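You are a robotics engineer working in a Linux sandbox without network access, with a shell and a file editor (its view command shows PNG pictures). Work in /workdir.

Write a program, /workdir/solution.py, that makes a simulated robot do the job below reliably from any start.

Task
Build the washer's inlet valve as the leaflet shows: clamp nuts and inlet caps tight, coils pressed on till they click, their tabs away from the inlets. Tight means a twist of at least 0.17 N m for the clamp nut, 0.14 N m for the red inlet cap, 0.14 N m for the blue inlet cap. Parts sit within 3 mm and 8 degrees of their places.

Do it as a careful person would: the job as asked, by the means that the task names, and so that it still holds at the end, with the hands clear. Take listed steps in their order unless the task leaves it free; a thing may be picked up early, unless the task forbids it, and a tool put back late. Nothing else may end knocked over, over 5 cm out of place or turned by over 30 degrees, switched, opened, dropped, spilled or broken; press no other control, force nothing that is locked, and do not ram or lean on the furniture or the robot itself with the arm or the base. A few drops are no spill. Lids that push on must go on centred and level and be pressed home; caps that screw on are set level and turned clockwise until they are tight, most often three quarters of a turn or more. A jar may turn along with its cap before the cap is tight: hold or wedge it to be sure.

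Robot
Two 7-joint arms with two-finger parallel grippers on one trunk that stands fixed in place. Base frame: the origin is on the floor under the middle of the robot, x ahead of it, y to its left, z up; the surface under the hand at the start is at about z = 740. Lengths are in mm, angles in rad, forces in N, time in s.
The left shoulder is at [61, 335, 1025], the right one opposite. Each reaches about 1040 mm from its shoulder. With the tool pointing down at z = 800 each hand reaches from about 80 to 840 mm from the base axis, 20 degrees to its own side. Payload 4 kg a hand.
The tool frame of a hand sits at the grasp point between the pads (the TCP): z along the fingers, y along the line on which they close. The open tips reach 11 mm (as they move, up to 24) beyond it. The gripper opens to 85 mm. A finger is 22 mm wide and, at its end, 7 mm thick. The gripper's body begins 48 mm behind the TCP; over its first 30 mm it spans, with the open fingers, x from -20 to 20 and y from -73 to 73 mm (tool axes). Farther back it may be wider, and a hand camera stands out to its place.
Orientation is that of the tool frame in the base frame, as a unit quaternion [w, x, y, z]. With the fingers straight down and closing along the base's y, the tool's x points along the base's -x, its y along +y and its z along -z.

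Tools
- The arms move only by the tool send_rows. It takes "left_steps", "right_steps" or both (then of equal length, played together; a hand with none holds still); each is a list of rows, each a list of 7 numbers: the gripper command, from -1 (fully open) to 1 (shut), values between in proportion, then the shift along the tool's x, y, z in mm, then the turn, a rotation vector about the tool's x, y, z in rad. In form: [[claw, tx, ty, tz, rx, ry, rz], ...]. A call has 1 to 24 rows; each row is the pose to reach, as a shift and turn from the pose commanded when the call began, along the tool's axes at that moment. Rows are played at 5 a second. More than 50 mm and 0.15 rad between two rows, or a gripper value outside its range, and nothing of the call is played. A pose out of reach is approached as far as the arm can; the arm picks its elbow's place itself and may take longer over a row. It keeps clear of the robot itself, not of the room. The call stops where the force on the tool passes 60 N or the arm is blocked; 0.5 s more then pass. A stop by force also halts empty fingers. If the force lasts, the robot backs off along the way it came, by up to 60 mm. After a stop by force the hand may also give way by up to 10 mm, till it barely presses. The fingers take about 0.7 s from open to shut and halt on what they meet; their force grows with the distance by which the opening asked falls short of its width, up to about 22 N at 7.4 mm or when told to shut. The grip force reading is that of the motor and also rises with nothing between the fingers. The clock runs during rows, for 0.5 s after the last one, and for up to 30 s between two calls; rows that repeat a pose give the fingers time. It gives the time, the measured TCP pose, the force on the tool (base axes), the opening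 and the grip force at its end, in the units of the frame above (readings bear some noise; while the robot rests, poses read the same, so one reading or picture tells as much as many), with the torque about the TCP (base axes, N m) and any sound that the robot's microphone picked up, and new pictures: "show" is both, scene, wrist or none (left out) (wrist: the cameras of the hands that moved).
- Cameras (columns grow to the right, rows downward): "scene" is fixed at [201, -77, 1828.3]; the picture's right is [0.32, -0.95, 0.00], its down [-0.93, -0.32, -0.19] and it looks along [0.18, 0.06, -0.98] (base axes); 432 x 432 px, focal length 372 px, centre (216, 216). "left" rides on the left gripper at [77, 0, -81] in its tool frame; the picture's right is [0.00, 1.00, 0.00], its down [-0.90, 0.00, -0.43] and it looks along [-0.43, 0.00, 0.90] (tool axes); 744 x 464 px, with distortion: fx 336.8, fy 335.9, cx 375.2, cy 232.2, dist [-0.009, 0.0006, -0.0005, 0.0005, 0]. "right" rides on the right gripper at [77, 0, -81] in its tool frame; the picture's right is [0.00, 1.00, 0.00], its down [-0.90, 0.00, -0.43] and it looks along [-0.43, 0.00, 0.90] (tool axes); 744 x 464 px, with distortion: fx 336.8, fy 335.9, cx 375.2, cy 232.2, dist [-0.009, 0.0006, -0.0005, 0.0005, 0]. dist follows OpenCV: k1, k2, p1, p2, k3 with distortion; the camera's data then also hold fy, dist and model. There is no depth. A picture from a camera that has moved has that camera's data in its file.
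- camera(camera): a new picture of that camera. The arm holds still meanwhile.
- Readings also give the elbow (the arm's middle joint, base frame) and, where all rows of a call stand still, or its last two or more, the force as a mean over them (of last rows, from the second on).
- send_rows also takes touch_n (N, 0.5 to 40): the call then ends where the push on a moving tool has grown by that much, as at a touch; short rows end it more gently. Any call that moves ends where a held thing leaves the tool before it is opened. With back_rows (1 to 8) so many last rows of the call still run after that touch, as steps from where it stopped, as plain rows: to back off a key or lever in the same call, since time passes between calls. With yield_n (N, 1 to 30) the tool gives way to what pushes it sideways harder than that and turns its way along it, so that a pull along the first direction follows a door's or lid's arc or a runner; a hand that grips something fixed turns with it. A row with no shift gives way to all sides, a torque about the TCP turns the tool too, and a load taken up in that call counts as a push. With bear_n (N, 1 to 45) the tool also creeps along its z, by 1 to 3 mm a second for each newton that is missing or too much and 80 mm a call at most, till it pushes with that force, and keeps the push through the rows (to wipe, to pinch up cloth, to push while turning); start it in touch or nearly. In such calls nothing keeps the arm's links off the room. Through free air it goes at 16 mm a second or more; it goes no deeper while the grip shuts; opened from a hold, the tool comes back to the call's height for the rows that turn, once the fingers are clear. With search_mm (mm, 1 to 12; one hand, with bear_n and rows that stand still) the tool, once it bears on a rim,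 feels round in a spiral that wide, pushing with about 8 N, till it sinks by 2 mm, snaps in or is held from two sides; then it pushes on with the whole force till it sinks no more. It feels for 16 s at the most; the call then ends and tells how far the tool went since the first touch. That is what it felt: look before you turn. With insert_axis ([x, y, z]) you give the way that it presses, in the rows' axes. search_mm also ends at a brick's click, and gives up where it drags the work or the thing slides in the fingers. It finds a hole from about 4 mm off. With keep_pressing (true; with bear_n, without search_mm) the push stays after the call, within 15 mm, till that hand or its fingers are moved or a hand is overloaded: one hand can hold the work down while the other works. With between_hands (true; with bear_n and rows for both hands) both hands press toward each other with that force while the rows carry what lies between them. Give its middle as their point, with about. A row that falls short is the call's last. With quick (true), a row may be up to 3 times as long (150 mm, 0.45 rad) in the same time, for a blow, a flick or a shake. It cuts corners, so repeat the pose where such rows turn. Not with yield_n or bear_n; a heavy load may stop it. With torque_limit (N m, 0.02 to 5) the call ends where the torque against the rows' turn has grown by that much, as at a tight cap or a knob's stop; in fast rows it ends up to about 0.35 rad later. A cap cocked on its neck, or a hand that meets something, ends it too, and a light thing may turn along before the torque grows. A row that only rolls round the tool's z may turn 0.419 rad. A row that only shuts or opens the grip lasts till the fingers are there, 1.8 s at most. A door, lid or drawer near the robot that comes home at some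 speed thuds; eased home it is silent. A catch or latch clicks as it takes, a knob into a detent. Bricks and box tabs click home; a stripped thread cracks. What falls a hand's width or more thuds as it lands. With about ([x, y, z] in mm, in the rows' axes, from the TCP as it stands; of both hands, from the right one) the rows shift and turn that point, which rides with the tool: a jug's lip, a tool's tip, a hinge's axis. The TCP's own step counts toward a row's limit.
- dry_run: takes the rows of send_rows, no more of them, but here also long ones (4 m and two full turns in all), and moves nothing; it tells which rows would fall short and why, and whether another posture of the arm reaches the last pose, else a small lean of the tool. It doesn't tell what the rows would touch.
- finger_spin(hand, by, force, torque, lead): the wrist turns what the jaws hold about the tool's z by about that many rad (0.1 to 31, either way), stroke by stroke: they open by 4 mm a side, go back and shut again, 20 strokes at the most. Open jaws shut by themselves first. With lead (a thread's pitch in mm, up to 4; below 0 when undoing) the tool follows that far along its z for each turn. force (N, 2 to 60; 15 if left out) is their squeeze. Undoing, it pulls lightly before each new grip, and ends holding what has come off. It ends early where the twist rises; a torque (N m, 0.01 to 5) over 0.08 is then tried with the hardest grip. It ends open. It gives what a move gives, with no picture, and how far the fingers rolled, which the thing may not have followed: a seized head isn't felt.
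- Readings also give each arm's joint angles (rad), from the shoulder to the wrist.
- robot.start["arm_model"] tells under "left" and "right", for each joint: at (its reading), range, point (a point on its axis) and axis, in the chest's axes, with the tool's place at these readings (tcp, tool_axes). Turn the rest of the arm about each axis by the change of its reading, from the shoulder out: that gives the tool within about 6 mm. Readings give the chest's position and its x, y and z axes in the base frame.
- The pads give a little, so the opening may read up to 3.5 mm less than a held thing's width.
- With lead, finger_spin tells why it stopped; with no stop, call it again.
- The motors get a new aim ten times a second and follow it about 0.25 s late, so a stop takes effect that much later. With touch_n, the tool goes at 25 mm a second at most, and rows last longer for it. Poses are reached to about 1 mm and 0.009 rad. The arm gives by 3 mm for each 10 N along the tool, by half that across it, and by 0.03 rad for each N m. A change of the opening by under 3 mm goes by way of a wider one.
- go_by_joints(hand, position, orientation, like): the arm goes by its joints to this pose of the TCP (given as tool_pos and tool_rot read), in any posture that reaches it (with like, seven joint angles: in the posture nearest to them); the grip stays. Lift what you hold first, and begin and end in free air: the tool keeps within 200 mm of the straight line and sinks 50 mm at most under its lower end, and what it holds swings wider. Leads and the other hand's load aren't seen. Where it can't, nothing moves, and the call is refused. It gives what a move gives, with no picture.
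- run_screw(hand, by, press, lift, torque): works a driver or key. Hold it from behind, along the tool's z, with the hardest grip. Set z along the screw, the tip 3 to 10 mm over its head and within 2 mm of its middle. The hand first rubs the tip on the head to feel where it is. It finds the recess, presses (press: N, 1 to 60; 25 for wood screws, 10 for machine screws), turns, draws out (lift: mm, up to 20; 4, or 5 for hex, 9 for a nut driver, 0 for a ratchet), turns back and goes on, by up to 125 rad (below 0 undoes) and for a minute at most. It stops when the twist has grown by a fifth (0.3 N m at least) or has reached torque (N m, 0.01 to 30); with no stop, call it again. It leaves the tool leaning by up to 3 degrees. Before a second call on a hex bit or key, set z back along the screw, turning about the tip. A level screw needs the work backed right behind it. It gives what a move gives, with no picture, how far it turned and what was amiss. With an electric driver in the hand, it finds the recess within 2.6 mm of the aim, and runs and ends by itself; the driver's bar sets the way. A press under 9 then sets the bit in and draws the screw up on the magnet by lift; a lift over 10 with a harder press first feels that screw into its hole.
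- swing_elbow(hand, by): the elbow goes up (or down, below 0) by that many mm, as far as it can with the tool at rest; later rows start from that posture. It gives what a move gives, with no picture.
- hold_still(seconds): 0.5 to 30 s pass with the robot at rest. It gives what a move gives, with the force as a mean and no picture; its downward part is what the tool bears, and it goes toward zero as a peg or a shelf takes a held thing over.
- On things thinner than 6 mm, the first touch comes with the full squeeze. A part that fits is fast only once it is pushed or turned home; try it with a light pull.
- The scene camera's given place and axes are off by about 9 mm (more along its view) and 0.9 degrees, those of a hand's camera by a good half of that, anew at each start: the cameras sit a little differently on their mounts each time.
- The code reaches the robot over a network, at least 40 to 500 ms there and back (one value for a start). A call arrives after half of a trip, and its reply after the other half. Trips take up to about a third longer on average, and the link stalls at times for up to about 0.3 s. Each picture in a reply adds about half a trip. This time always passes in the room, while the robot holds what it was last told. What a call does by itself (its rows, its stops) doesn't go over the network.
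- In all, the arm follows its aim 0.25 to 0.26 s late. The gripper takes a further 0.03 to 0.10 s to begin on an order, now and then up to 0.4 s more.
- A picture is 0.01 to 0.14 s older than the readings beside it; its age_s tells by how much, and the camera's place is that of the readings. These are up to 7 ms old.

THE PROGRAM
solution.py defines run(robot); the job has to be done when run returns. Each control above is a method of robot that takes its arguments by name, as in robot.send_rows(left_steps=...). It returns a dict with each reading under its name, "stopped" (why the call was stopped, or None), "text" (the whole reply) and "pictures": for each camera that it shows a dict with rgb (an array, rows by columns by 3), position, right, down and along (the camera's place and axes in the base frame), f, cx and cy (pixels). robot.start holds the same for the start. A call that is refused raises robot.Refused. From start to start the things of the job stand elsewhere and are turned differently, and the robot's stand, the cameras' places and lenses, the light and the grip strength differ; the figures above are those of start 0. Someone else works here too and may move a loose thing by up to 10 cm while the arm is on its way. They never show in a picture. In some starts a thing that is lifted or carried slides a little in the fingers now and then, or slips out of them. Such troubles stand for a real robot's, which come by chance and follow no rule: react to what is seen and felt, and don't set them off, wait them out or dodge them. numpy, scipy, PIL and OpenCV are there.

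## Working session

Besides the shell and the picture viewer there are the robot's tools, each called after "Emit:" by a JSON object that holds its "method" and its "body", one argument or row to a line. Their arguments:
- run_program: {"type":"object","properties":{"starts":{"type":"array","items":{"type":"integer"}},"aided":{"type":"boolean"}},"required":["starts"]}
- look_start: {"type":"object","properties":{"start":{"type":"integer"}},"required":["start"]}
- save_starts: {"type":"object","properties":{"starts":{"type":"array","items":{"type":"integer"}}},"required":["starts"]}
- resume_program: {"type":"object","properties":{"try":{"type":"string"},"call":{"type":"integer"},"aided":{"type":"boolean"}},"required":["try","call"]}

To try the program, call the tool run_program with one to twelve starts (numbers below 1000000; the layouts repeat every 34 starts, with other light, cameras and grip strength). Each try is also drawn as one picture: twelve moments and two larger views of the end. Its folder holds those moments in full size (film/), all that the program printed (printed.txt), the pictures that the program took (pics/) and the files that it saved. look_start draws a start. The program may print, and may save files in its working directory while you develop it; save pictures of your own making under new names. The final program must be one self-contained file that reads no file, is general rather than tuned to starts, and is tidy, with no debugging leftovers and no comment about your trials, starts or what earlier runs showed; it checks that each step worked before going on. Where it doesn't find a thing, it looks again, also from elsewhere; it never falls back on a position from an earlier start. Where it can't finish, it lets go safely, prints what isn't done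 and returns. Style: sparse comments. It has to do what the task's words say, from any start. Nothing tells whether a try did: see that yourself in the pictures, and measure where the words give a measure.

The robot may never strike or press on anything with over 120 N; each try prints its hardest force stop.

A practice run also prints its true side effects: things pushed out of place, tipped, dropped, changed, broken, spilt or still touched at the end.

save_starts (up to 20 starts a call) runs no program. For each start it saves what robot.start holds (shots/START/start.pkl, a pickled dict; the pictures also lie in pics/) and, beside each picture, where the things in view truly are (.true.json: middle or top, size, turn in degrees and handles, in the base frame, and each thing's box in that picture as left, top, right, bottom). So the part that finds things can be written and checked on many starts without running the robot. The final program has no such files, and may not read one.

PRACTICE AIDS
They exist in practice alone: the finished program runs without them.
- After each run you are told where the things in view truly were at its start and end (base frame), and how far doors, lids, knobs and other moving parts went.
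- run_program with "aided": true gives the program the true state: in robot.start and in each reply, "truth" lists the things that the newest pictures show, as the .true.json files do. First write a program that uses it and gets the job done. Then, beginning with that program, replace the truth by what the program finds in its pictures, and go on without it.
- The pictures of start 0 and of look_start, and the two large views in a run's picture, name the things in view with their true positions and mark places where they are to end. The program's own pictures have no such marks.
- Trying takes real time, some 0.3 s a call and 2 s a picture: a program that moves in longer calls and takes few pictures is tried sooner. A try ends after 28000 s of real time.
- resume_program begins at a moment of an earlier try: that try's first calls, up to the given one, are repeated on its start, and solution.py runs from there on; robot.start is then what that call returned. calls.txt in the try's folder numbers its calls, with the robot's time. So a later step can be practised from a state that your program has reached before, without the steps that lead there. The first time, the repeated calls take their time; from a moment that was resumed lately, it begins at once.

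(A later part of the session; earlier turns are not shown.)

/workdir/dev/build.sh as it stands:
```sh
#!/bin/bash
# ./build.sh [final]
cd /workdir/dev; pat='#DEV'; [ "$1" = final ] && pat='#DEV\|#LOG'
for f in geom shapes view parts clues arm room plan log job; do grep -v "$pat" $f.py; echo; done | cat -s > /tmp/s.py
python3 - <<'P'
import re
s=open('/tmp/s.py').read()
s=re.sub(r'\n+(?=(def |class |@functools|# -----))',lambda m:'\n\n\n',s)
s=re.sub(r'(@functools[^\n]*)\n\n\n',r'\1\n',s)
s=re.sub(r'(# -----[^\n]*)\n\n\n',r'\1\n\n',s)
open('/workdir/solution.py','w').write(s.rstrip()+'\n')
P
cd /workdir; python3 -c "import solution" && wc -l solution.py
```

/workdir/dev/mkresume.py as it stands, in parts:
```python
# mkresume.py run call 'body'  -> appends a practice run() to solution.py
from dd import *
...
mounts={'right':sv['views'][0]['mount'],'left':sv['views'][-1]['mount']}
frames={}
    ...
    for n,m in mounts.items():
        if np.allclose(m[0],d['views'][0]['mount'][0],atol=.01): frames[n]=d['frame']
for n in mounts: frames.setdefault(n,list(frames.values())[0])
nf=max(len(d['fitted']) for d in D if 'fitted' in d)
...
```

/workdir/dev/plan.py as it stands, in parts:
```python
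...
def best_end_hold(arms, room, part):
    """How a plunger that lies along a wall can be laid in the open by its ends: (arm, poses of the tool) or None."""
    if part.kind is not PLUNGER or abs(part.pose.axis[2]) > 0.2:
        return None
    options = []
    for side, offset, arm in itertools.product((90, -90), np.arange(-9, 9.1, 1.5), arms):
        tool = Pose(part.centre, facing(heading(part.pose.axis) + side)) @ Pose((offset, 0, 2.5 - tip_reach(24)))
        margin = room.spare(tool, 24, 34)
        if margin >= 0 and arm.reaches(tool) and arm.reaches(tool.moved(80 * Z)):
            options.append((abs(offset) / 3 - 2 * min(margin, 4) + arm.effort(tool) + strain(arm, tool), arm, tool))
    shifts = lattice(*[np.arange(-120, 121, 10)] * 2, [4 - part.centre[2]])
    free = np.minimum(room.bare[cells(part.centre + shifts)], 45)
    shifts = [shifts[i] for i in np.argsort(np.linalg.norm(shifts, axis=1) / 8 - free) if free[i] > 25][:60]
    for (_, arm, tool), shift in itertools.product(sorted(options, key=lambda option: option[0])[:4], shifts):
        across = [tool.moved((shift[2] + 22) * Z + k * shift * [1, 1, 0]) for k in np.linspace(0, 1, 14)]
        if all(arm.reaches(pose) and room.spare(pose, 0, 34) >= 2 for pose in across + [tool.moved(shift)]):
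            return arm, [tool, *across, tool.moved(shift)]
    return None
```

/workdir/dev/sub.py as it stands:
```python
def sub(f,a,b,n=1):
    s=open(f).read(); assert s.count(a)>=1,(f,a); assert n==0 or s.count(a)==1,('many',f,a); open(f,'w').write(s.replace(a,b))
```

```bash
cd /workdir && sed -n 1560,1860p solution.py
```

```text
        change, mount, fit = calibrate([arm.situate(view) for view in arm.first_views + views], arm.mount, False)
        if fit > 0.45:
            arm.reframe(change)
            arm.mount, arm.first_views = mount, []

    def get_bearings(self):
        views = self.find_valve()
        for arm in self.arms:
            self.calibrate(arm)
        for x in (-140, -60, -190, None):
            leaflet, score = find_leaflet([arm.situate(view) for arm, view in zip(self.arms, views)])
            if score > 0.35 or x is None:
                break
            views = []
            for arm in self.arms:
                self.travel(arm, [Pose((x, arm.side * 110, z), facing(0, 8)) for z in (260, 200)])
                views.append(arm.look())
        self.leaflet, self.fixed = leaflet, fixed_heights(leaflet if score > 0.3 else None)

    def survey(self, views=()):
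        """Looks over the whole table for the parts that are still loose."""
        views, shift = list(views), self.surveys * 47 % 105
        for arm in self.arms[::-1]:
            arm.opening, arm.denied, room, seen = 85, [], self.room(), []
            for k in range(12):
                x, y = (60, -150, -45)[(k + self.surveys) % 3] - shift / 3, arm.side * (40 * k - 25)
                poses = [Pose((x - back, y, 225 + rise), facing(arm.side * 90, pitch)) @ Pose(-CAMERA.p)
                         for back in (0, 40, -40, 90) for rise in (0, 50) for pitch in (-15, 0, 15)]
                try:
                    self.travel(arm, (pose for pose in poses if arm.reaches(pose) and room.headroom(pose, 85) > 14))
                    seen.append(arm.look())
                except Setback:
                    continue
            if arm.first_views:
                self.sharpen(arm, seen)
            views += [study(arm.situate(view), self.leaflet) for view in seen]
        self.surveys += 1
        wanted = {kind: sum(seat.kind is kind for seat in self.todo()) for kind in KINDS}
        self.loose = [settled(part) for part in locate(views, wanted, self.fitted, self.letdowns)]

    def nearest_arm(self, spot):
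        return min(self.arms, key=lambda arm: np.linalg.norm(spot - arm.shoulder))

    def side_view(self, arm, spot, eyes, distances=(175, 205)):
        """A close view of a spot, past the valve and the board's edge, from a side that none of the given eyes has."""
        around = spot + 12 * DISC
        around[:, 2] = np.maximum(spot[2], ground(around) + 3)

        def cost(pose):
            eye = pose(CAMERA.p) - spot
            apart = min([angle(eye, other - spot) for other in eyes] + [50])
            sight = around - spot - eye
            clear = (cast(VALVE + BOARD[:1], spot + eye, unit(sight))[0] > np.linalg.norm(sight, axis=1) - 1).mean()
            return (abs(angle(eye, Z) - 40) / 10 - apart / 5 - 12 * clear + np.linalg.norm(eye) / 30 + arm.effort(pose)
                    + abs(arm.roll(pose) - arm.roll(arm.pose)) / 90)
        return self.look_from(arm, sorted(viewpoints(arm, self.room(), spot, distances), key=cost))

    def measure(self, part, views):
        """Replaces a loose part by what close views show of it; None if the last of them shows it gone."""
        kind, views = part.kind, [covered(view, self.others(part)) for view in views]
        size = (150, 208) if kind is PLATE else ()
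        site, last = Site(views, part.centre, *size), Site(views[-1:], part.centre, *size)
        if not last.views:
            return None
        if kind is PLATE:
            found = site.judge(kind, centred(kind, *site.polish(kind, part.centre, part.pose.R, (1, 1, 1, 0.4, 2, 0.4))[1:]))
        else:
            found = site.search(kind)
        latest = last.judge(kind, found.pose, ())
        still = latest.fit if latest.seen > 0.6 else max(latest.fit, found.fit)
        plain = min(found.fit, 2 * still) > 0.1 if kind is PLUNGER else found.fit > 0.2 and still > 0
        outlined = kind is PLATE and refine(kind, found.pose, last.views, (2,))[1] > 0.75
        # What turns up again at the same spot is tried with the fingers, however faintly it shows.
        again = sum(other.kind is kind and np.linalg.norm(other.centre - found.centre) < 12 for other in self.letdowns) % 2
        if not (plain or outlined or again and found.fit > (0.05 if kind is PLUNGER else 0.12)):
            return None
        self.loose[self.loose.index(part)] = settled(found)
        return found

    def seek(self, kind, spot):
        """Looks around a spot for a part that has gone astray."""
        arm, views = self.nearest_arm(spot), []
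        arm.opening = 85
        for _ in range(3):
            views.append(self.side_view(arm, spot, [view.pose.p for view in views], (250, 290)))
        found = [settled(part) for part in locate(views, {kind: 1}, self.others(), self.letdowns)]
        if found and found[0].fit * found[0].seen > 0.3:
            self.loose += found
        else:
            self.survey(views)


# ---------------------------------------------------------------- the job

def squared(kind, held):
    """A part's pose in the hand as the closed pads force it."""
    a = held.R[:, 0] if kind is PLATE else held.axis
    b = np.sign(a[1]) * Y if kind is PLATE else unit(a * [1, 0, 1])
    return centred(kind, held(kind.middle) * [1, 0, 1], turn(np.cross(a, b)) @ held.R)


def lower(arm, tool, entry):
    """Lowers the tool toward a pose, slowly from the height of entry, till it touches. Gives the height that is left."""
    arm.settle(Pose((*tool.p[:2], arm.pose.p[2]), tool.R))
    if not arm.go(tool.moved((entry + 4) * Z), 4, touch_n=3)['stopped']:
        arm.settle(tool.moved((entry + 4) * Z))
        arm.go(tool.moved(-5 * Z), 1.5, touch_n=3)
    return arm.pose.p[2] - tool.p[2]


def press(arm, tool, force, **options):
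    """Presses down for as long as the tool sinks. Gives the height that is left to a pose."""
    for _ in range(5):
        before = arm.pose.p[2]
        arm.play([arm.pose] * 6, bear_n=force, **options)
        left = arm.pose.p[2] - tool.p[2]
        if left < 1.2 or before - arm.pose.p[2] < 1.5 or 'snap' in arm.heard:
            break
    return left


def push_home(arm, kind, tool):
    """Presses the held part the rest of its way, feeling for the hole if it stays on a rim. Tells if it is home."""
    if kind not in COILS:
        return press(arm, tool, 5) < 1.5 or press(arm, tool, 6, search_mm=2.5) < 2.4
    if 'snap' not in arm.heard and press(arm, tool, 5) > 8:
        press(arm, tool, 7, search_mm=2.5)
    for force in (10, 15):
        if 'snap' not in arm.heard and arm.pose.p[2] < tool.p[2] + 8:
            press(arm, tool, force)
    return 'snap' in arm.heard


def ease(arm):
    """Gives way till the tool barely presses, down or sideways."""
    for _ in range(4):
        x, y, z = arm.force @ arm.frame.R
        if z > 2 or np.hypot(x, y) > 2.2:
            arm.go(arm.pose.moved(np.clip([0.2 * x, 0.2 * y, 0.4 * (z - 1)], (-2, -2, 0), (2, 2, 8))))


class Job(Bench):
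    """Fits the parts one after the other, and mends what goes wrong on the way."""

    def __init__(self, robot):
        super().__init__(robot)
        self.holding, self.astray, self.at_seat, self.doubted = None, None, False, []
        self.troubles = Setback, robot.Refused, ValueError, IndexError

    def hover(self, move):
        room = self.room()
        poses = [move.tool.moved(height * way_up(move.tool)) for height in range(55, 140, 8)]
        return next((pose for pose in poses if room.headroom(pose, move.opening) > 14), poses[-1])

    def approach(self, part, seat):
        """Looks at a part from several sides, ending over it. Gives it as seen, and the move that takes it."""
        views, arm = [], None
        for count in itertools.count():
            move = best_move(self.arms, self.room(part), part, seat)
            hover = move and self.hover(move)
            if not move and views or move and move.arm is arm and np.linalg.norm(
                    hover.p - arm.pose.p) < 15 and np.linalg.norm(turn_between(hover.R, arm.pose.R)) < 0.3:
                return part, move
            arm = move.arm if move else self.nearest_arm(part.centre)
            arm.opening = 85
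            sure = move and angle(part.pose.axis, Z) < 1 and (part.lead > 25 or part.kind in (PLATE, PLUNGER))
            while len(views) < (1 if sure else 2):
                eyes = [view.pose.p for view in views] + ([hover(CAMERA.p)] if move else [])
                views.append(self.side_view(arm, part.centre, eyes, (250, 280) if part.kind is PLATE else (175, 205)))
            if move:
                arm.opening = move.opening
                views.append(self.look_from(arm, [hover]))
            if count == 3:
                return part, move
            part = self.measure(part, views) or self.lose(part, 'is no longer where it was seen')

    def lose(self, part, why):
        self.loose, self.holding, self.astray = [other for other in self.loose if other is not part], None, part
        self.letdowns.append(part)
        raise Setback(f'the {part.kind.name} {why}')

    def grasp(self, move, lift=24):
        arm, part, up = move.arm, move.part, way_up(move.tool)
        arm.opening = move.opening
        arm.go(self.hover(move), 10)
        for height, step in ((28, 5), (0, 3)):
            if arm.go(move.tool.moved(height * up), step, touch_n=4)['stopped']:
                if np.linalg.norm(arm.pose.p - move.tool.p) > 1.5:
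                    self.lose(part, 'is not clear for the fingers')
                arm.go(arm.pose.moved(up))
        if np.linalg.norm(arm.pose.p - move.tool.p) > 4:
            arm.denied.append(move.tool)
            raise Setback('the arm fell short')
        spare = self.room(part).above(move.tool(hand_points(round(move.width), round(move.opening))[0]), 0)
        if part.kind is PLUNGER and move.rest is not None and spare < 4:
            # So thin a thing is held well only with the tips just clear of the ground.
            if arm.go(move.tool.moved(-(spare + 2) * Z), 0.7, touch_n=2)['stopped']:
                ease(arm)
                arm.go(arm.pose.moved(0.7 * Z))
        arm.grip(0)
        if abs(arm.gap - move.width) > 3.5:
            arm.grip(move.opening)
            self.lose(part, 'was not caught as meant')
        move.held = move.taken = squared(part.kind, arm.pose.inverse() @ move.tool @ move.held)
        self.loose, self.holding = [other for other in self.loose if other is not part], move
        arm.go(arm.pose.moved(lift * up), 6)
        self.check_hold()
        self.draw_in()

    def draw_in(self):
        """Takes a part away from the table's edge before it is lifted high."""
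        move = self.holding
        arm, skin = move.arm, move.held(move.part.kind.skin)
        centre = (arm.pose @ move.held)(move.part.kind.middle)
        inward = centre.clip((TABLE_FRONT + 95, -np.inf, -np.inf), (np.inf, TABLE_LEFT - 95, np.inf)) - centre
        if np.linalg.norm(inward) < 20 or move.part.kind is PLATE:
            return
        room = self.room()
        for share, rise, aside in itertools.product((1, 0.6), (0, 10), (0, 25, -25, 45, -45)):
            shift = share * spin(aside) @ inward / np.cos(np.radians(aside))
            poses = [arm.pose.moved(rise * Z + k * shift) for k in np.linspace(0, 1, 9)]
            if all(arm.reaches(pose) and room.above(pose(skin), 4) > 4 and room.spare(pose, arm.gap, arm.gap) >= 4
                   for pose in poses):
                arm.play(poses, touch_n=3)
                return self.check_hold()

    def check_hold(self):
        move = self.holding
        if move.arm.gap < move.width - 3.5:
            self.lose(Part(move.part.kind, move.arm.pose @ move.held), 'slipped out of the fingers')

    def carry(self, goals):
        """Takes the held part to one of some poses, and looks there how it sits in the fingers."""
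        move = self.holding
        arm, kind = move.arm, move.part.kind
        goal = self.travel(arm, goals, [move.held(kind.skin[::3])])
        views = [arm.look()]
        self.check_hold()
        held, share = in_hand(views, kind, move.taken)
        if np.linalg.norm(held(kind.hull) - move.taken(kind.hull), axis=1).max() > 2:
            # What shows behind the part can mislead, so a surprise is checked against other backgrounds.
            for aside in (14, -14):
                arm.go(goal.moved(aside * goal.R[:, 1] + 8 * Z), 10, touch_n=4)
                views.append(arm.look())
            arm.go(goal, 10, touch_n=4)
            self.check_hold()
            held, share = in_hand(views, kind, move.taken)
        view = views[-1]
        if share > 0.3:
            move.held = held
        if kind in COILS and move.rest is None:
            yaw = tab_turn(view, view.tool @ move.held)
            if yaw is None:
                raise Setback(f'the tab of the {kind.name} is not where it should be')
            move.held = move.held @ Pose(R=spin(yaw))
        return goal

    def let_go(self, arm, opening):
        ease(arm)
        if opening > arm.gap + 2:
            arm.grip(opening)
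        self.holding = None
        arm.go(arm.pose.moved(60 * way_up(arm.pose)), 6)

    def set_down(self, seat=None):
        """Puts the held part on a free spot of the mat."""
        move = self.holding
        arm, kind = move.arm, move.part.kind
        move.rest, self.at_seat = move.rest or 0, False
        room = self.room()
        tools = itertools.chain(itertools.islice(good_rests(self.arms, room, move, seat), 8), rests(room, move, self.arms))
        over = self.carry(tool.moved(62 * Z) for tool in tools)
        spot = Pose(over(move.held(kind.middle)) * [1, 1, 0], spin(heading(over.R[:, 1]) - 90))
        left = lower(arm, spot @ resting(kind, move.held, move.rest), 4)
        self.check_hold()
        # The same early touch at two spots tells that the part hangs lower than it seemed.
        if left > 7 and abs(left - move.early) > 2:
            move.early = left
            self.bumps.append(spot.p)
            raise Setback('something is in the way on the mat')
        self.loose.append(settled(Part(kind, arm.pose.moved(-left * Z) @ move.held, fit=1.0)))
        self.let_go(arm, breadth(kind, move.held) + 9)

    def make_way(self, part, seat):
        """Moves a neighbour aside that may be in the fingers' way, or else draws the part itself into the open."""
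        def apart(other):
            return np.linalg.norm(part.pose(part.kind.skin) - other.centre, axis=1).min()
        near = sorted((other for other in self.loose if other is not part and apart(other) < 90), key=apart)
        for other in near[:2] if near and best_move(self.arms, self.room(part, *near), part, seat) else ():
            move = self.approach(other, None)[1]
            if move:
                self.grasp(move)
                return self.set_down()
        hold = best_end_hold(self.arms, self.room(part), part)
        if hold:
            self.lift_out(part, *hold)
        else:
            self.drag(part)

    def lift_out(self, part, arm, poses):
        arm.opening = 34
```

```bash
cd /workdir && sed -n 1860,2130p solution.py
```

```text
        arm.opening = 34
        self.travel(arm, [poses[0].moved(60 * Z)])
        left = lower(arm, poses[0], 14)
        ease(arm)
        if left < 1:
            arm.go(arm.pose.moved(Z))
            arm.grip(0)
        caught = abs(arm.gap - 24.5) < 3
        if caught:
            arm.go(poses[1], 6)
            arm.play(poses[1:-1], touch_n=3)
            lower(arm, poses[-1], 2)
        self.let_go(arm, 34)
        if not caught:
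            self.lose(part, 'was not caught as meant')
        self.loose[self.loose.index(part)] = Part(part.kind, part.pose.moved(poses[-1].p - poses[0].p), fit=1.0)

    def drag(self, part):
        arm, tool, shift = best_drag(self.arms, self.room(part), part) or self.lose(part, 'gives the fingers no hold')
        arm.opening = 0
        self.travel(arm, [tool.moved(60 * Z)])
        arm.grip(0)
        left = lower(arm, tool, 2)
        if -3 < left < 5:
            arm.play([arm.pose] * 4 + arm.path(arm.pose, arm.pose.moved(shift), 2), bear_n=5, yield_n=10)
        arm.go(arm.pose.moved(60 * Z), 6)
        if not -3 < left < 5:
            self.lose(part, 'is not where it was seen')
        self.loose[self.loose.index(part)] = Part(part.kind, part.pose.moved(shift / 2), fit=1.0)

    def fetch(self, seat):
        """Takes a loose part for a seat from above, standing it on its foot first if need be."""
        if self.astray:
            part, self.astray = self.astray, None
            self.seek(part.kind, part.centre * [1, 1, 0])
        if not any(part.kind is seat.kind for part in self.loose):
            self.survey()
        for _ in range(8):
            parts = [part for part in self.loose if part.kind is seat.kind]
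            if not parts:
                raise Setback(f'no {seat.kind.name} is to be seen')
            part, move = self.approach(min(parts, key=lambda part: (
                np.linalg.norm(part.centre - seat.centre) + 2 * angle(part.pose.axis, Z) - 2000 * min(part.fit * part.seen, 0.25))), seat)
            if not move:
                self.make_way(part, seat)
                continue
            self.grasp(move)
            if move.rest is None:
                return
            self.set_down(seat)
        raise Setback(f'the {seat.kind.name} does not stay on its foot')

    def insert(self, seat):
        """Brings the held part home on its seat, or to where its thread takes."""
        move = self.holding
        arm, kind, room = move.arm, seat.kind, self.room()
        aim = seat.pose.moved(THREADS[kind][1] * Z) if kind in THREADS else seat.pose
        entry = max(0, -room.above(aim(kind.skin), 4))
        rise = max(entry + 14, 14 - room.above(aim(kind.skin), 16))
        goals = [tool.moved(aim.p - seat.pose.p + rise * Z)
                 for _, tool in seat_tools(arm, room, seat, move.held, move.width, doubtful=True)]
        self.at_seat = True
        for each in self.arms:
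            each.heard = ''
        for _ in range(1 if kind is GUIDE else 3):
            goals = [self.carry(goals)]
            yaw = heading((arm.pose @ move.held).R[:, 0])
            yaw = yaw if kind.turned else 180 * round(yaw / 180) if kind is PLATE else 0
            tool = aim @ Pose(R=spin(yaw)) @ move.held.inverse()
            left = lower(arm, tool, entry)
            self.check_hold()
            # A guide that touches so early stands on a leaning plunger, which a push would knock out.
            home = not (kind is GUIDE and left > 12) and push_home(arm, kind, tool)
            self.check_hold()
            if home:
                return
            arm.go(arm.pose.moved((tool.p[2] + rise - arm.pose.p[2]) * Z), 3)
        raise Setback(f'the {kind.name} does not go home')

    def screw(self, seat, height):
        """Turns the held nut or cap down from this height, and undoes it if it jams early. Tells if it is tight."""
        arm, width, (lead, _, torque) = self.holding.arm, self.holding.width, THREADS[seat.kind]
        home = seat.pose(top_holds(seat.kind)[0][1].p)
        needed, total, self.holding = 2 * np.pi * max(height, 0.1) / lead, 0.0, None

        def square_up():
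            arm.settle(Pose(home + height * max(0, 1 - total / needed) * Z, facing(lean_and_yaw(arm.pose.R)[1])))
        if angle(arm.pose.axis, -Z) > 2.5:
            ease(arm)
            arm.grip(width + 10)
            square_up()
        for by in [2.5] + [14] * 9:
            rolled, stop = arm.twist(by, lead, force=15, torque=torque + 0.07)
            total += rolled
            slipped = re.search(r'about ([\d.]*\d) N m', stop)
            if 'torque asked for' in stop or slipped and float(slipped[1]) > torque + 0.03:
                jammed = (needed - total) * lead / (2 * np.pi) > 2
                while jammed and total > -3 and arm.gap > width + 3:
                    total -= max(2, arm.twist(-total - 4, -lead, force=25)[0])
                return not jammed
            if total > 1.5 * needed + 10:
                break
            square_up()
        return False

    def looks_home(self, arm, seat):
        kind, view = seat.kind, arm.look()
        screens = [(VALVE, Pose())] + [(part.kind.solids, part.pose) for part in self.fitted]
        pose, share = refine(kind, seat.pose, [view], (4, 3, 2), screens, firmness=(1, 1, 1e3, 30, 30, 1e6))
        if kind in COILS and abs(tab_turn(view, pose) or 0) > 8:
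            print(f'The {kind.name} has clicked home with its tab askew.')
        return share > (0.75 if kind in (PLUNGER, GUIDE, SCREEN) else 0.58) and np.linalg.norm(pose.p - seat.pose.p) < 2

    def touch(self, arms, spot):
        """Feels with shut fingers how far over a spot something stands."""
        tools = [(arm, Pose(spot + tip_reach(0) * Z, facing(yaw))) for yaw in (180, 150, 210, 120, 240) for arm in arms]
        arm, tool = next((option for option in tools if option[0].reaches(option[1])), tools[0])
        arm.opening = 0
        self.travel(arm, [tool.moved(50 * Z)])
        arm.grip(0)
        excess = lower(arm, tool, 8)
        arm.go(tool.moved(60 * Z), 10)
        return excess

    def gauge(self, arm):
        """Corrects an arm's heights, which pictures tell least well, by touching the top of a stud."""
        excess = self.touch([arm], np.array([ROW_X, arm.side * STUD_Y, STUD_TOP]))
        if abs(excess) < 3.5:
            arm.reframe(Pose(excess * Z))
            arm.mount = arm.mount.moved(-excess * Z)

    def feel(self, seat):
        """How far over its seat a part stands; None if it is not there."""
        kind = seat.kind
        aside = (24 if kind is PLATE else 18 if kind in COILS else 0) * (Y if seat.centre[1] < 0 else -Y)
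        dome = 1.0 if kind in (PLUNGER, GUIDE, SCREEN) else 0.0
        spot = seat.pose(2 * kind.middle) + aside + dome * Z
        excess = self.touch(sorted(self.arms, key=lambda arm: np.linalg.norm(arm.pose.p - spot)), spot)
        return excess if excess > (-2.2 if kind is PLATE else -2.8) else None

    def steady(self, seat):
        """Pinches a plunger from two sides, which stands it upright if it leans in its recess."""
        holds = [seat.pose @ hold.moved(2 * Z) for cost, hold in top_holds(PLUNGER) if not cost]
        pairs = [(arm, a, b) for arm in self.arms for a, b in zip(holds, holds[6:] + holds[:6])
                 if arm.reaches(a) and arm.reaches(b) and abs(arm.roll(a) - arm.roll(b)) < 180]
        arm, *tools = min(pairs, key=lambda pair: strain(*pair[:2]) + pair[0].effort(pair[1]) + pair[0].effort(pair[2]))
        arm.opening = 32
        self.travel(arm, [tools[0].moved(50 * Z)])
        for tool in tools:
            arm.go(tool, 4, touch_n=3)
            arm.settle(tool)
            arm.grip(0)
            ease(arm)
            arm.grip(32)
        arm.go(arm.pose.moved(60 * Z), 6)

    def confirm(self, seat):
        """Makes sure by touch that a part is home."""
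        height = self.feel(seat)
        if height is None or height > 1.8:
            self.lose(seat, 'did not stay on its seat')
        if seat.kind is PLUNGER:
            self.steady(seat)

    def confirm_beneath(self, seat):
        """After a mishap, feels for the parts that this step would hide. One that is amiss is to do again."""
        for part in [part for part in self.doubted if part.kind is HIDES.get(seat.kind)
                     and (seat.kind is PLATE or part.pose.p[1] == seat.pose.p[1])]:
            self.doubted.remove(part)
            self.fitted.remove(part)
            self.at_seat = True
            self.confirm(part)
            self.fitted.append(part)

    def retake(self, seat, height, lift):
        """Takes hold of a part that was left over its seat."""
        part = Part(seat.kind, seat.pose.moved(height * Z))
        move = direct_move(self.arms, self.room(), part, seat) or self.lose(part, 'gives the fingers no hold')
        self.astray, move.arm.opening = None, move.opening
        self.travel(move.arm, [self.hover(move)])
        self.grasp(move, lift)

    def fit(self, seat):
        """One try at a step of the leaflet, from wherever the last one ended."""
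        kind, height = seat.kind, self.feel(seat) if self.at_seat else None
        takes = THREADS[kind][1] if kind in THREADS else 0
        if height is None:
            self.confirm_beneath(seat)
            self.at_seat = False
            self.fetch(seat)
        elif takes and height < takes + 1.8:
            self.retake(seat, height, 0)
            press(self.holding.arm, self.holding.tool, 5)
        elif height > 1.8 or kind in COILS and not any('snap' in arm.heard for arm in self.arms):
            self.retake(seat, height, 24)
            height = None
        else:
            return self.steady(seat) if kind is PLUNGER else None
        arm, width = self.holding.arm, self.holding.width
        if height is None:
            self.insert(seat)
        tight = not takes or self.screw(seat, takes if height is None else min(height, takes))
        self.let_go(arm, width + 7)
        if not tight:
            self.lose(seat, 'did not get tight')
        if not self.looks_home(arm, seat):
            self.confirm(seat)

    def recover(self):
        """Frees the hands after a setback."""
        for arm in self.arms:
            if arm.pose.p[2] < 130:
                arm.go(arm.pose.moved(way_up(arm.pose) * min(60, 130 - arm.pose.p[2])), 8)
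        with contextlib.suppress(Setback):
            if self.holding:
                self.check_hold()
        if self.holding:
            self.set_down()

    def build(self):
        self.get_bearings()
        self.survey()
        for arm in self.arms:
            with contextlib.suppress(*self.troubles):
                self.gauge(arm)
        setbacks, upset = dict.fromkeys(SEATS, 0), False
        while self.todo() and max(setbacks.values()) < 14:
            seat = self.todo()[0]
            try:
                if upset:
                    self.recover()
                if upset and setbacks[seat] in (5, 10):
                    self.astray = None
                    self.survey()
                self.fit(seat)
            except self.troubles as trouble:
                print(f'Setback with the {seat.kind.name}: {trouble}')
                setbacks[seat] += 1
                self.doubted, upset = list(self.fitted), True
                continue
            self.fitted.append(seat)
            self.astray, self.at_seat, upset = None, False, False
            for arm in self.arms:
                arm.denied = []

    def leave(self):
        """Puts down what is still held, and takes both hands away."""
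        with contextlib.suppress(*self.troubles):
            self.recover()
        with contextlib.suppress(*self.troubles):
            if self.holding:
                arm = self.holding.arm
                arm.go(arm.pose.moved(-arm.pose.p[2] * Z), 4, touch_n=3)
                self.let_go(arm, arm.gap + 10)
        with contextlib.suppress(*self.troubles):
            for arm in self.arms:
                self.park(arm)
            for arm in self.arms:
                arm.go(Pose(arm.frame.local([430, arm.side * 230, 1060]), facing(0)))


def run(robot):
    job = Job(robot)
    try:
        job.build()
    except job.troubles as trouble:
        print(f'Stopped: {trouble}')
    job.leave()
    left = [seat.kind.name for seat in job.todo()]
    print('Not done: ' + ', '.join(left) if left else 'The valve is built.')
```

```bash
cd /workdir/dev && cat > e.py <<'E'
from sub import sub
sub('plan.py',"np.arange(-120, 121, 10)] * 2","np.arange(-180, 181, 12)] * 2")
sub('mkresume.py',"""        if np.allclose(m[0],d['views'][0]['mount'][0],atol=.01): frames[n]=d['frame']
""","""        if np.allclose(m[0][:2],d['views'][0]['mount'][0][:2],atol=.01): frames[n]=d['frame']; mounts[n]=d['views'][0]['mount']
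""")
E
PYTHONPATH=. python3 e.py && ./build.sh && python3 mkresume.py 030_start41 409 "job.loose = [p for p in job.loose if p.kind is not PLUNGER]; job.seek(PLUNGER, np.array([-48, 126, 0.])); job.fit(seat)" && tail -14 ../solution.py | cut -c1-400; cat log.py | head -60
```

```text
2202 solution.py
    print('Not done: ' + ', '.join(left) if left else 'The valve is built.')
    log('end', time.process_time(), 'MB', resource.getrusage(0).ru_maxrss // 1000)  #LOG


def run(robot):
    robot.start.setdefault('arm_model', {'left': {'at': [0.699, 0.39392, 1.18613, 1.56294, -0.36757, 1.43309, -2.63056], 'range': [[-3.05433, 3.05433], [-2.19911, 2.19911], [-3.05433, 3.05433], [0.03491, 2.53073], [-3.05433, 3.05433], [-2.04204, 2.04204], [-3.05433, 3.05433]], 'point': [[60.0, 330.0, -128.4], [63.5, 334.1, 0.0], [129.4, 287.0, 194.3], [193.8, 229.7, 386.3], [376.5, 325.4, 355.5], 
    robot = Spy(robot); job = Job(robot)
    for arm in job.arms:
        arm.reframe(Pose(*{'right': [[586.0429495963825, 59.75021915282438, 752.4870621035955], [[0.999999953395609, -0.00030530112939622926, 0.0], [0.00030530112939622985, 0.9999999533956091, 0.0], [0.0, 0.0, 1.0]]], 'left': [[586.1836108491549, 60.03718715614903, 752.1870621035954], [[0.9999999657028211, -0.0002619052434812271, 0.0], [0.00026190524348122633, 0.9999999657028211, 0.0], [0.0, 0.0, 
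    job.leaflet = Pose(*[[207.2068022886977, 21.95681145169124, -12.0], [[0.863639740652597, 0.0741745541769789, 0.49862263674863533], [-0.06423704823164887, 0.9972452734972708, -0.03708727708848944], [-0.49999999999999994, 0.0, 0.8660254037844387]]]); job.fixed = fixed_heights(job.leaflet); job.fitted = SEATS[:3]; job.surveys = 1
    job.loose = [p for p in (Part(KINDS[k], Pose(p, R), fit=0.5) for k, p, R in [[0, [-191.1837990208843, 69.11927219093452, -6.160125114351749], [[-0.9394467550326965, 0.00802032188841348, -0.3426010345800628], [-0.007199656622225409, -0.9999673579807663, -0.0036671402331072207], [-0.3426192630355819, -0.000978473184846778, 0.9394738331572512]]], [2, [-125.02200014391009, 10.99095337069061, 0.0],
    left, right = job.arms; seat = SEATS[3]
    job.loose = [p for p in job.loose if p.kind is not PLUNGER]; job.seek(PLUNGER, np.array([-48, 126, 0.])); job.fit(seat)
    job.leave()
import pickle, time, resource, os  #LOG
np.set_printoptions(precision=1, suppress=True, linewidth=200)  #LOG
class Spy:  #LOG
    truth, calls, clock, last = [], 0, 0, None  #LOG
    def __init__(self, robot): self.r = robot  #LOG
    def __getattr__(self, name):  #LOG
        a = getattr(self.r, name)  #LOG
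        if name in ('start', 'Refused'): return a  #LOG
        def call(**k):  #LOG
            Spy.calls += 1; r = a(**k); Spy.truth = r.get('truth') or Spy.truth; Spy.clock = r.get('time', Spy.clock); Spy.last = r  #LOG
            if r.get('stopped') and 'by as much as was asked' not in r['stopped'] or r.get('heard'): log('   !', name, r.get('stopped'), r.get('heard'))  #LOG
            return r  #LOG
        return call  #LOG
def log(*a):  #LOG
    with open('log.txt', 'a') as f: print('%d %.0f' % (Spy.calls, Spy.clock), ' '.join(' '.join('%.2f' % x if isinstance(x, float) else str(x) for x in a).split()), file=f)  #LOG
def tell(part):  #LOG
    return '%s %s tilt %.0f sc %.0f fit %.2f seen %.2f lead %.0f' % (part.kind.name, part.centre, angle(part.pose.axis, Z), part.score, part.fit, part.seen, part.lead)  #LOG
def true(arm, kind, pose):  #LOG
    c = pose(kind.middle + (6 * X if kind in COILS else 0)); ts = [t for t in Spy.truth if t['name'].split()[-1] == kind.name.split()[-1]]  #LOG
    if not ts: return ''  #LOG
    t = min(ts, key=lambda t: np.linalg.norm(arm.frame.local(t['centre']) - c))  #LOG
    return 'TRUE-est %s tilt %s' % (arm.frame.local(t['centre']) - c, t['tilt'])  #LOG
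def dump(tag, views=(), **k):  #LOG
    pack = lambda x: (x.p, x.R) if isinstance(x, Pose) else KINDS.index(x) if isinstance(x, Kind) else (KINDS.index(x.kind), x.pose.p, x.pose.R) if isinstance(x, Part) else [pack(y) for y in x] if isinstance(x, list) else x  #LOG
    V = [dict(png=cv2.imencode('.png', v.rgb)[1], f=v.f, c=v.c, gap=v.gap, tool=pack(v.tool), mount=pack(v.tool.inverse() @ v.pose)) for v in views]  #LOG
    with open('dump.pkl', 'ab') as f: pickle.dump(dict(tag=tag, call=Spy.calls, views=V, truth=Spy.truth, **{a: pack(b) for a, b in k.items()}), f)  #LOG
```

Emit:
{"method": "resume_program", "body": {
  "try": "runs/030_start41",
  "call": 409,
  "aided": true
}}

```text
start 41: the program crashed; ended at 995 s after 156 calls; force stops 0; side effects: none; picture: runs/031_start41/film.png
truly, at the start (base frame, mm): rubber diaphragm middle [479.0, 468.0, 746.0], turned 104.0 degrees; steel plunger middle [722.0, 388.0, 752.0], turned 120.0 degrees; plunger guide middle [745.0, 197.0, 752.0], turned -76.0 degrees; rubber diaphragm middle [398.0, 438.0, 746.0], turned -105.0 degrees; steel plunger middle [699.0, 131.0, 752.0], turned 14.0 degrees; plunger guide middle [469.0, 245.0, 774.0], turned 102.0 degrees; rubber diaphragm middle [698.0, 29.0, 752.0], turned -4.0 degrees; steel plunger middle [590.0, 380.0, 764.0], turned 112.0 degrees; plunger guide middle [461.0, 348.0, 774.0], turned 162.0 degrees; retainer plate middle [393.0, 129.0, 752.0], turned 90.0 degrees; filter screen middle [489.0, -251.0, 764.0], turned -32.0 degrees; filter screen middle [506.0, -152.0, 764.0], turned -178.0 degrees; red solenoid coil middle [727.0, -163.0, 753.0], turned 97.0 degrees; green solenoid coil middle [522.0, -314.0, 753.0], turned -89.0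 degrees; blue solenoid coil middle [506.0, -203.0, 765.0], turned -79.0 degrees; clamp nut middle [366.0, -300.0, 750.0], turned 55.0 degrees
truly, at the end (base frame, mm): rubber diaphragm middle [610.0, 60.0, 798.0], turned 165.0 degrees; plunger guide middle [745.0, 197.0, 752.0], turned -76.0 degrees; rubber diaphragm middle [610.0, 12.0, 798.0], turned -60.0 degrees; steel plunger middle [604.0, 110.0, 810.0], turned -24.0 degrees; plunger guide middle [469.0, 245.0, 774.0], turned 102.0 degrees; rubber diaphragm middle [610.0, 108.0, 798.0], turned -111.0 degrees; steel plunger middle [640.0, 68.0, 770.0], turned -91.0 degrees; plunger guide middle [461.0, 348.0, 774.0], turned 162.0 degrees; retainer plate middle [393.0, 129.0, 752.0], turned 90.0 degrees; filter screen middle [506.0, -152.0, 764.0], turned -178.0 degrees; red solenoid coil middle [727.0, -163.0, 753.0], turned 97.0 degrees; green solenoid coil middle [522.0, -314.0, 753.0], turned -89.0 degrees; clamp nut middle [366.0, -300.0, 750.0], turned 55.0 degrees; red inlet cap middle [461.0, 71.0, 768.0], turned -51.0 degrees; clamp nut middle [716.0, 84.0, 750.0], turned -47.0 degrees; valve body middle [586.0, 60.0, 787.0], turned -90.0 degrees
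Traceback (most recent call last):
  File "solution.py", line 2213, in run
    job.loose = [p for p in job.loose if p.kind is not PLUNGER]; job.seek(PLUNGER, np.array([-48, 126, 0.])); job.fit(seat)
                                                                                                              ~~~~~~~^^^^^^
  File "solution.py", line 2135, in fit
    self.confirm(seat)
    ~~~~~~~~~~~~^^^^^^
  File "solution.py", line 2089, in confirm
    self.lose(seat, 'did not stay on its seat')
    ~~~~~~~~~^^^^^^^^^^^^^^^^^^^^^^^^^^^^^^^^^^
  File "solution.py", line 1789, in lose
    raise Setback(f'the {part.kind.name} {why}')
<run_path>.Setback: the plunger did not stay on its seat
```

```bash
cd /workdir/dev && cut -c1-230 ../runs/031_start41/log.txt | head -90
```

```text
13 663 seek plunger [-48. 125.8 3.9] tilt 90 sc 201 fit 0.43 seen 1.00 lead 1
22 685 measure plunger [-48.2 126.9 1.4] tilt 90 sc 164 fit 0.36 seen 1.00 lead 4 last 0.45 shift [-0.2 1. -2.5] TRUE-est [ 0.1 -0.9 2.4] tilt 90
35 706 ends left [-48.6 135.9 25.6] [-108.6 135.9 25.7] left -2.63 25.20
60 747 measure plunger [-107.5 124.9 2.5] tilt 92 sc 216 fit 0.47 seen 1.00 lead 1 last 0.38 shift [ 0.7 -2. -1.5] TRUE-est [-0.7 -0.9 1.3] tilt 90
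64 756 ground 1.75 [-0. 0.2 -2.4] [-0.7 -0.1 -0.7]
66 758 grasp left gap 7.80 of 8.00 err [-0.7 1.5 -2.3] lean 30 F [0.5 0.6 0.8] rest 0
72 768 held plunger share 0.63 shift [0.1 0. 0. ] [-0. -0. -0.] gap 7.80 TRUE-est [-0.4 -0.2 -0. ] tilt 178
80 779 set down plunger left 0.44 [ 26.2 180. 0.1]
91 801 measure plunger [ 25.6 179.7 11.1] tilt 0 sc 181 fit 0.47 seen 1.00 lead 1 last 0.45 shift [-0.6 -0.4 -0.5] TRUE-est [0.2 0.3 0.7] tilt 180
95 808 grasp left gap 8.00 of 8 err [ 0.8 -0.6 -0. ] lean 0 F [ 0.4 0. -0.6] rest None
100 817 held plunger share 0.65 shift [ 0.6 -0. 0. ] [ 0. -0. -0.] gap 8.00 TRUE-est [-0.4 0.4 0.9] tilt 179
103 820 touch plunger [-0. 0. 24.5] entry 5.90 F [1. 0.2 0.8]
104 822 press 5 {} [-0.3 -0.1 24.2] F [ 0.1 -0.7 5.4]
105 839 press 6 {'search_mm': 2.5} [-1.4 0. 24.2] F [0.2 0.7 6.2]
110 844 held plunger share 0.62 shift [-0.8 -0. -0. ] [-0. -0. -0.] gap 8.00 TRUE-est [ 1.1 -0.4 5. ] tilt 176
114 848 touch plunger [-0.3 0.7 16.1] entry 5.90 F [ 0.6 -0.1 -0.8]
115 850 press 5 {} [-0.5 0.6 13.3] F [-0.6 -0.2 4.8]
116 852 press 5 {} [-0.6 0.5 13.3] F [0.1 0.2 4.2]
117 869 press 6 {'search_mm': 2.5} [-1.8 -0. 13.6] F [-0.9 0. 5.7]
122 874 surprise plunger 0.53 [-6.7 -0. 0. ] [ 0. -0. -0.]
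127 879 held plunger share 0.39 shift [-6.5 -0. 0. ] [ 0. -0. -0.] gap 7.60 TRUE-est [ 6. -16.1 4. ] tilt 176
131 884 touch plunger [-1. -0.9 12.4] entry 5.90 F [-0.6 0. 0.3]
132 885 press 5 {} [-0.6 -0.6 11.9] F [ 0.3 -0.6 3.4]
133 902 press 6 {'search_mm': 2.5} [-0.8 3.2 10.1] F [-0.1 -1.2 5.6]
134 919 press 6 {'search_mm': 2.5} [-2.9 3.2 6.7] F [-2.1 -1.8 7.2]
135 936 press 6 {'search_mm': 2.5} [-2.6 3.4 4.9] F [-2.9 -1.8 4.3]
136 953 press 6 {'search_mm': 2.5} [-7.6 3.3 3.2] F [ 2.8 -1.8 5.7]
137 970 press 6 {'search_mm': 2.5} [-8.2 3.3 1.1] F [-0.9 0.6 6. ]
138 971 ease -0.90 0.60 6.00 -> [ 1.2 -1.3 3.2]
139 972 ease 1.20 -1.30 3.20 -> [ 2.2 -1. 2.2]
140 972 ease 2.20 -1.00 2.20 -> [ 1.2 -0.5 0.4]
143 976 verify plunger share 0.73 [-0.1 0.2 0. ] TRUE-est [-6.3 2. 0.2] tilt 45
156 995 feel plunger -3.40
```

View /workdir/runs/031_start41/film.png

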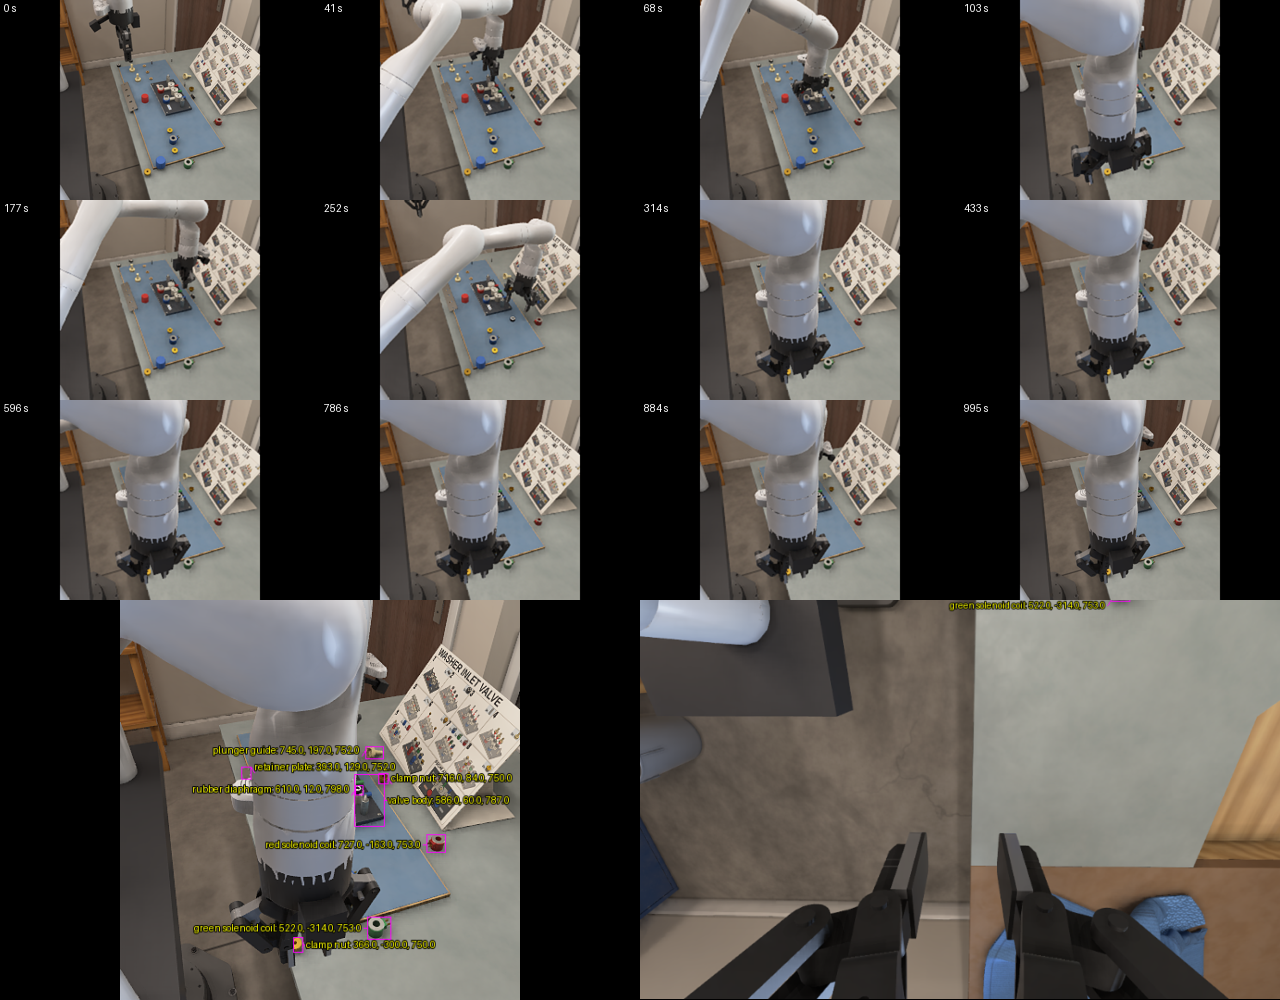

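```bash
cd /workdir/dev && awk '$1>=285 && $1<=412' ../runs/030_start41/log.txt | grep -i 'touch plunger\|verify\|feel\|fitted\|setback\|done' | cut -c1-160 | head -20; ./build.sh; grep -n "truth" ../solution.py | grep -v '#LOG' | head
```

```text
288 444 feel plunger -6.60
301 462 feel diaphragm -0.80
341 535 touch plunger [ 0.5 -0. 2.6] entry 5.90 F [-0.4 0.9 0.5]
349 544 verify plunger share 0.86 [1.3 0.2 0. ] TRUE-est [ 0.7 -0. 0.2] tilt 0
362 562 feel diaphragm -0.80
382 598 SETBACK the plunger slipped out of the fingers
396 618 feel diaphragm -0.80
2202 solution.py
```

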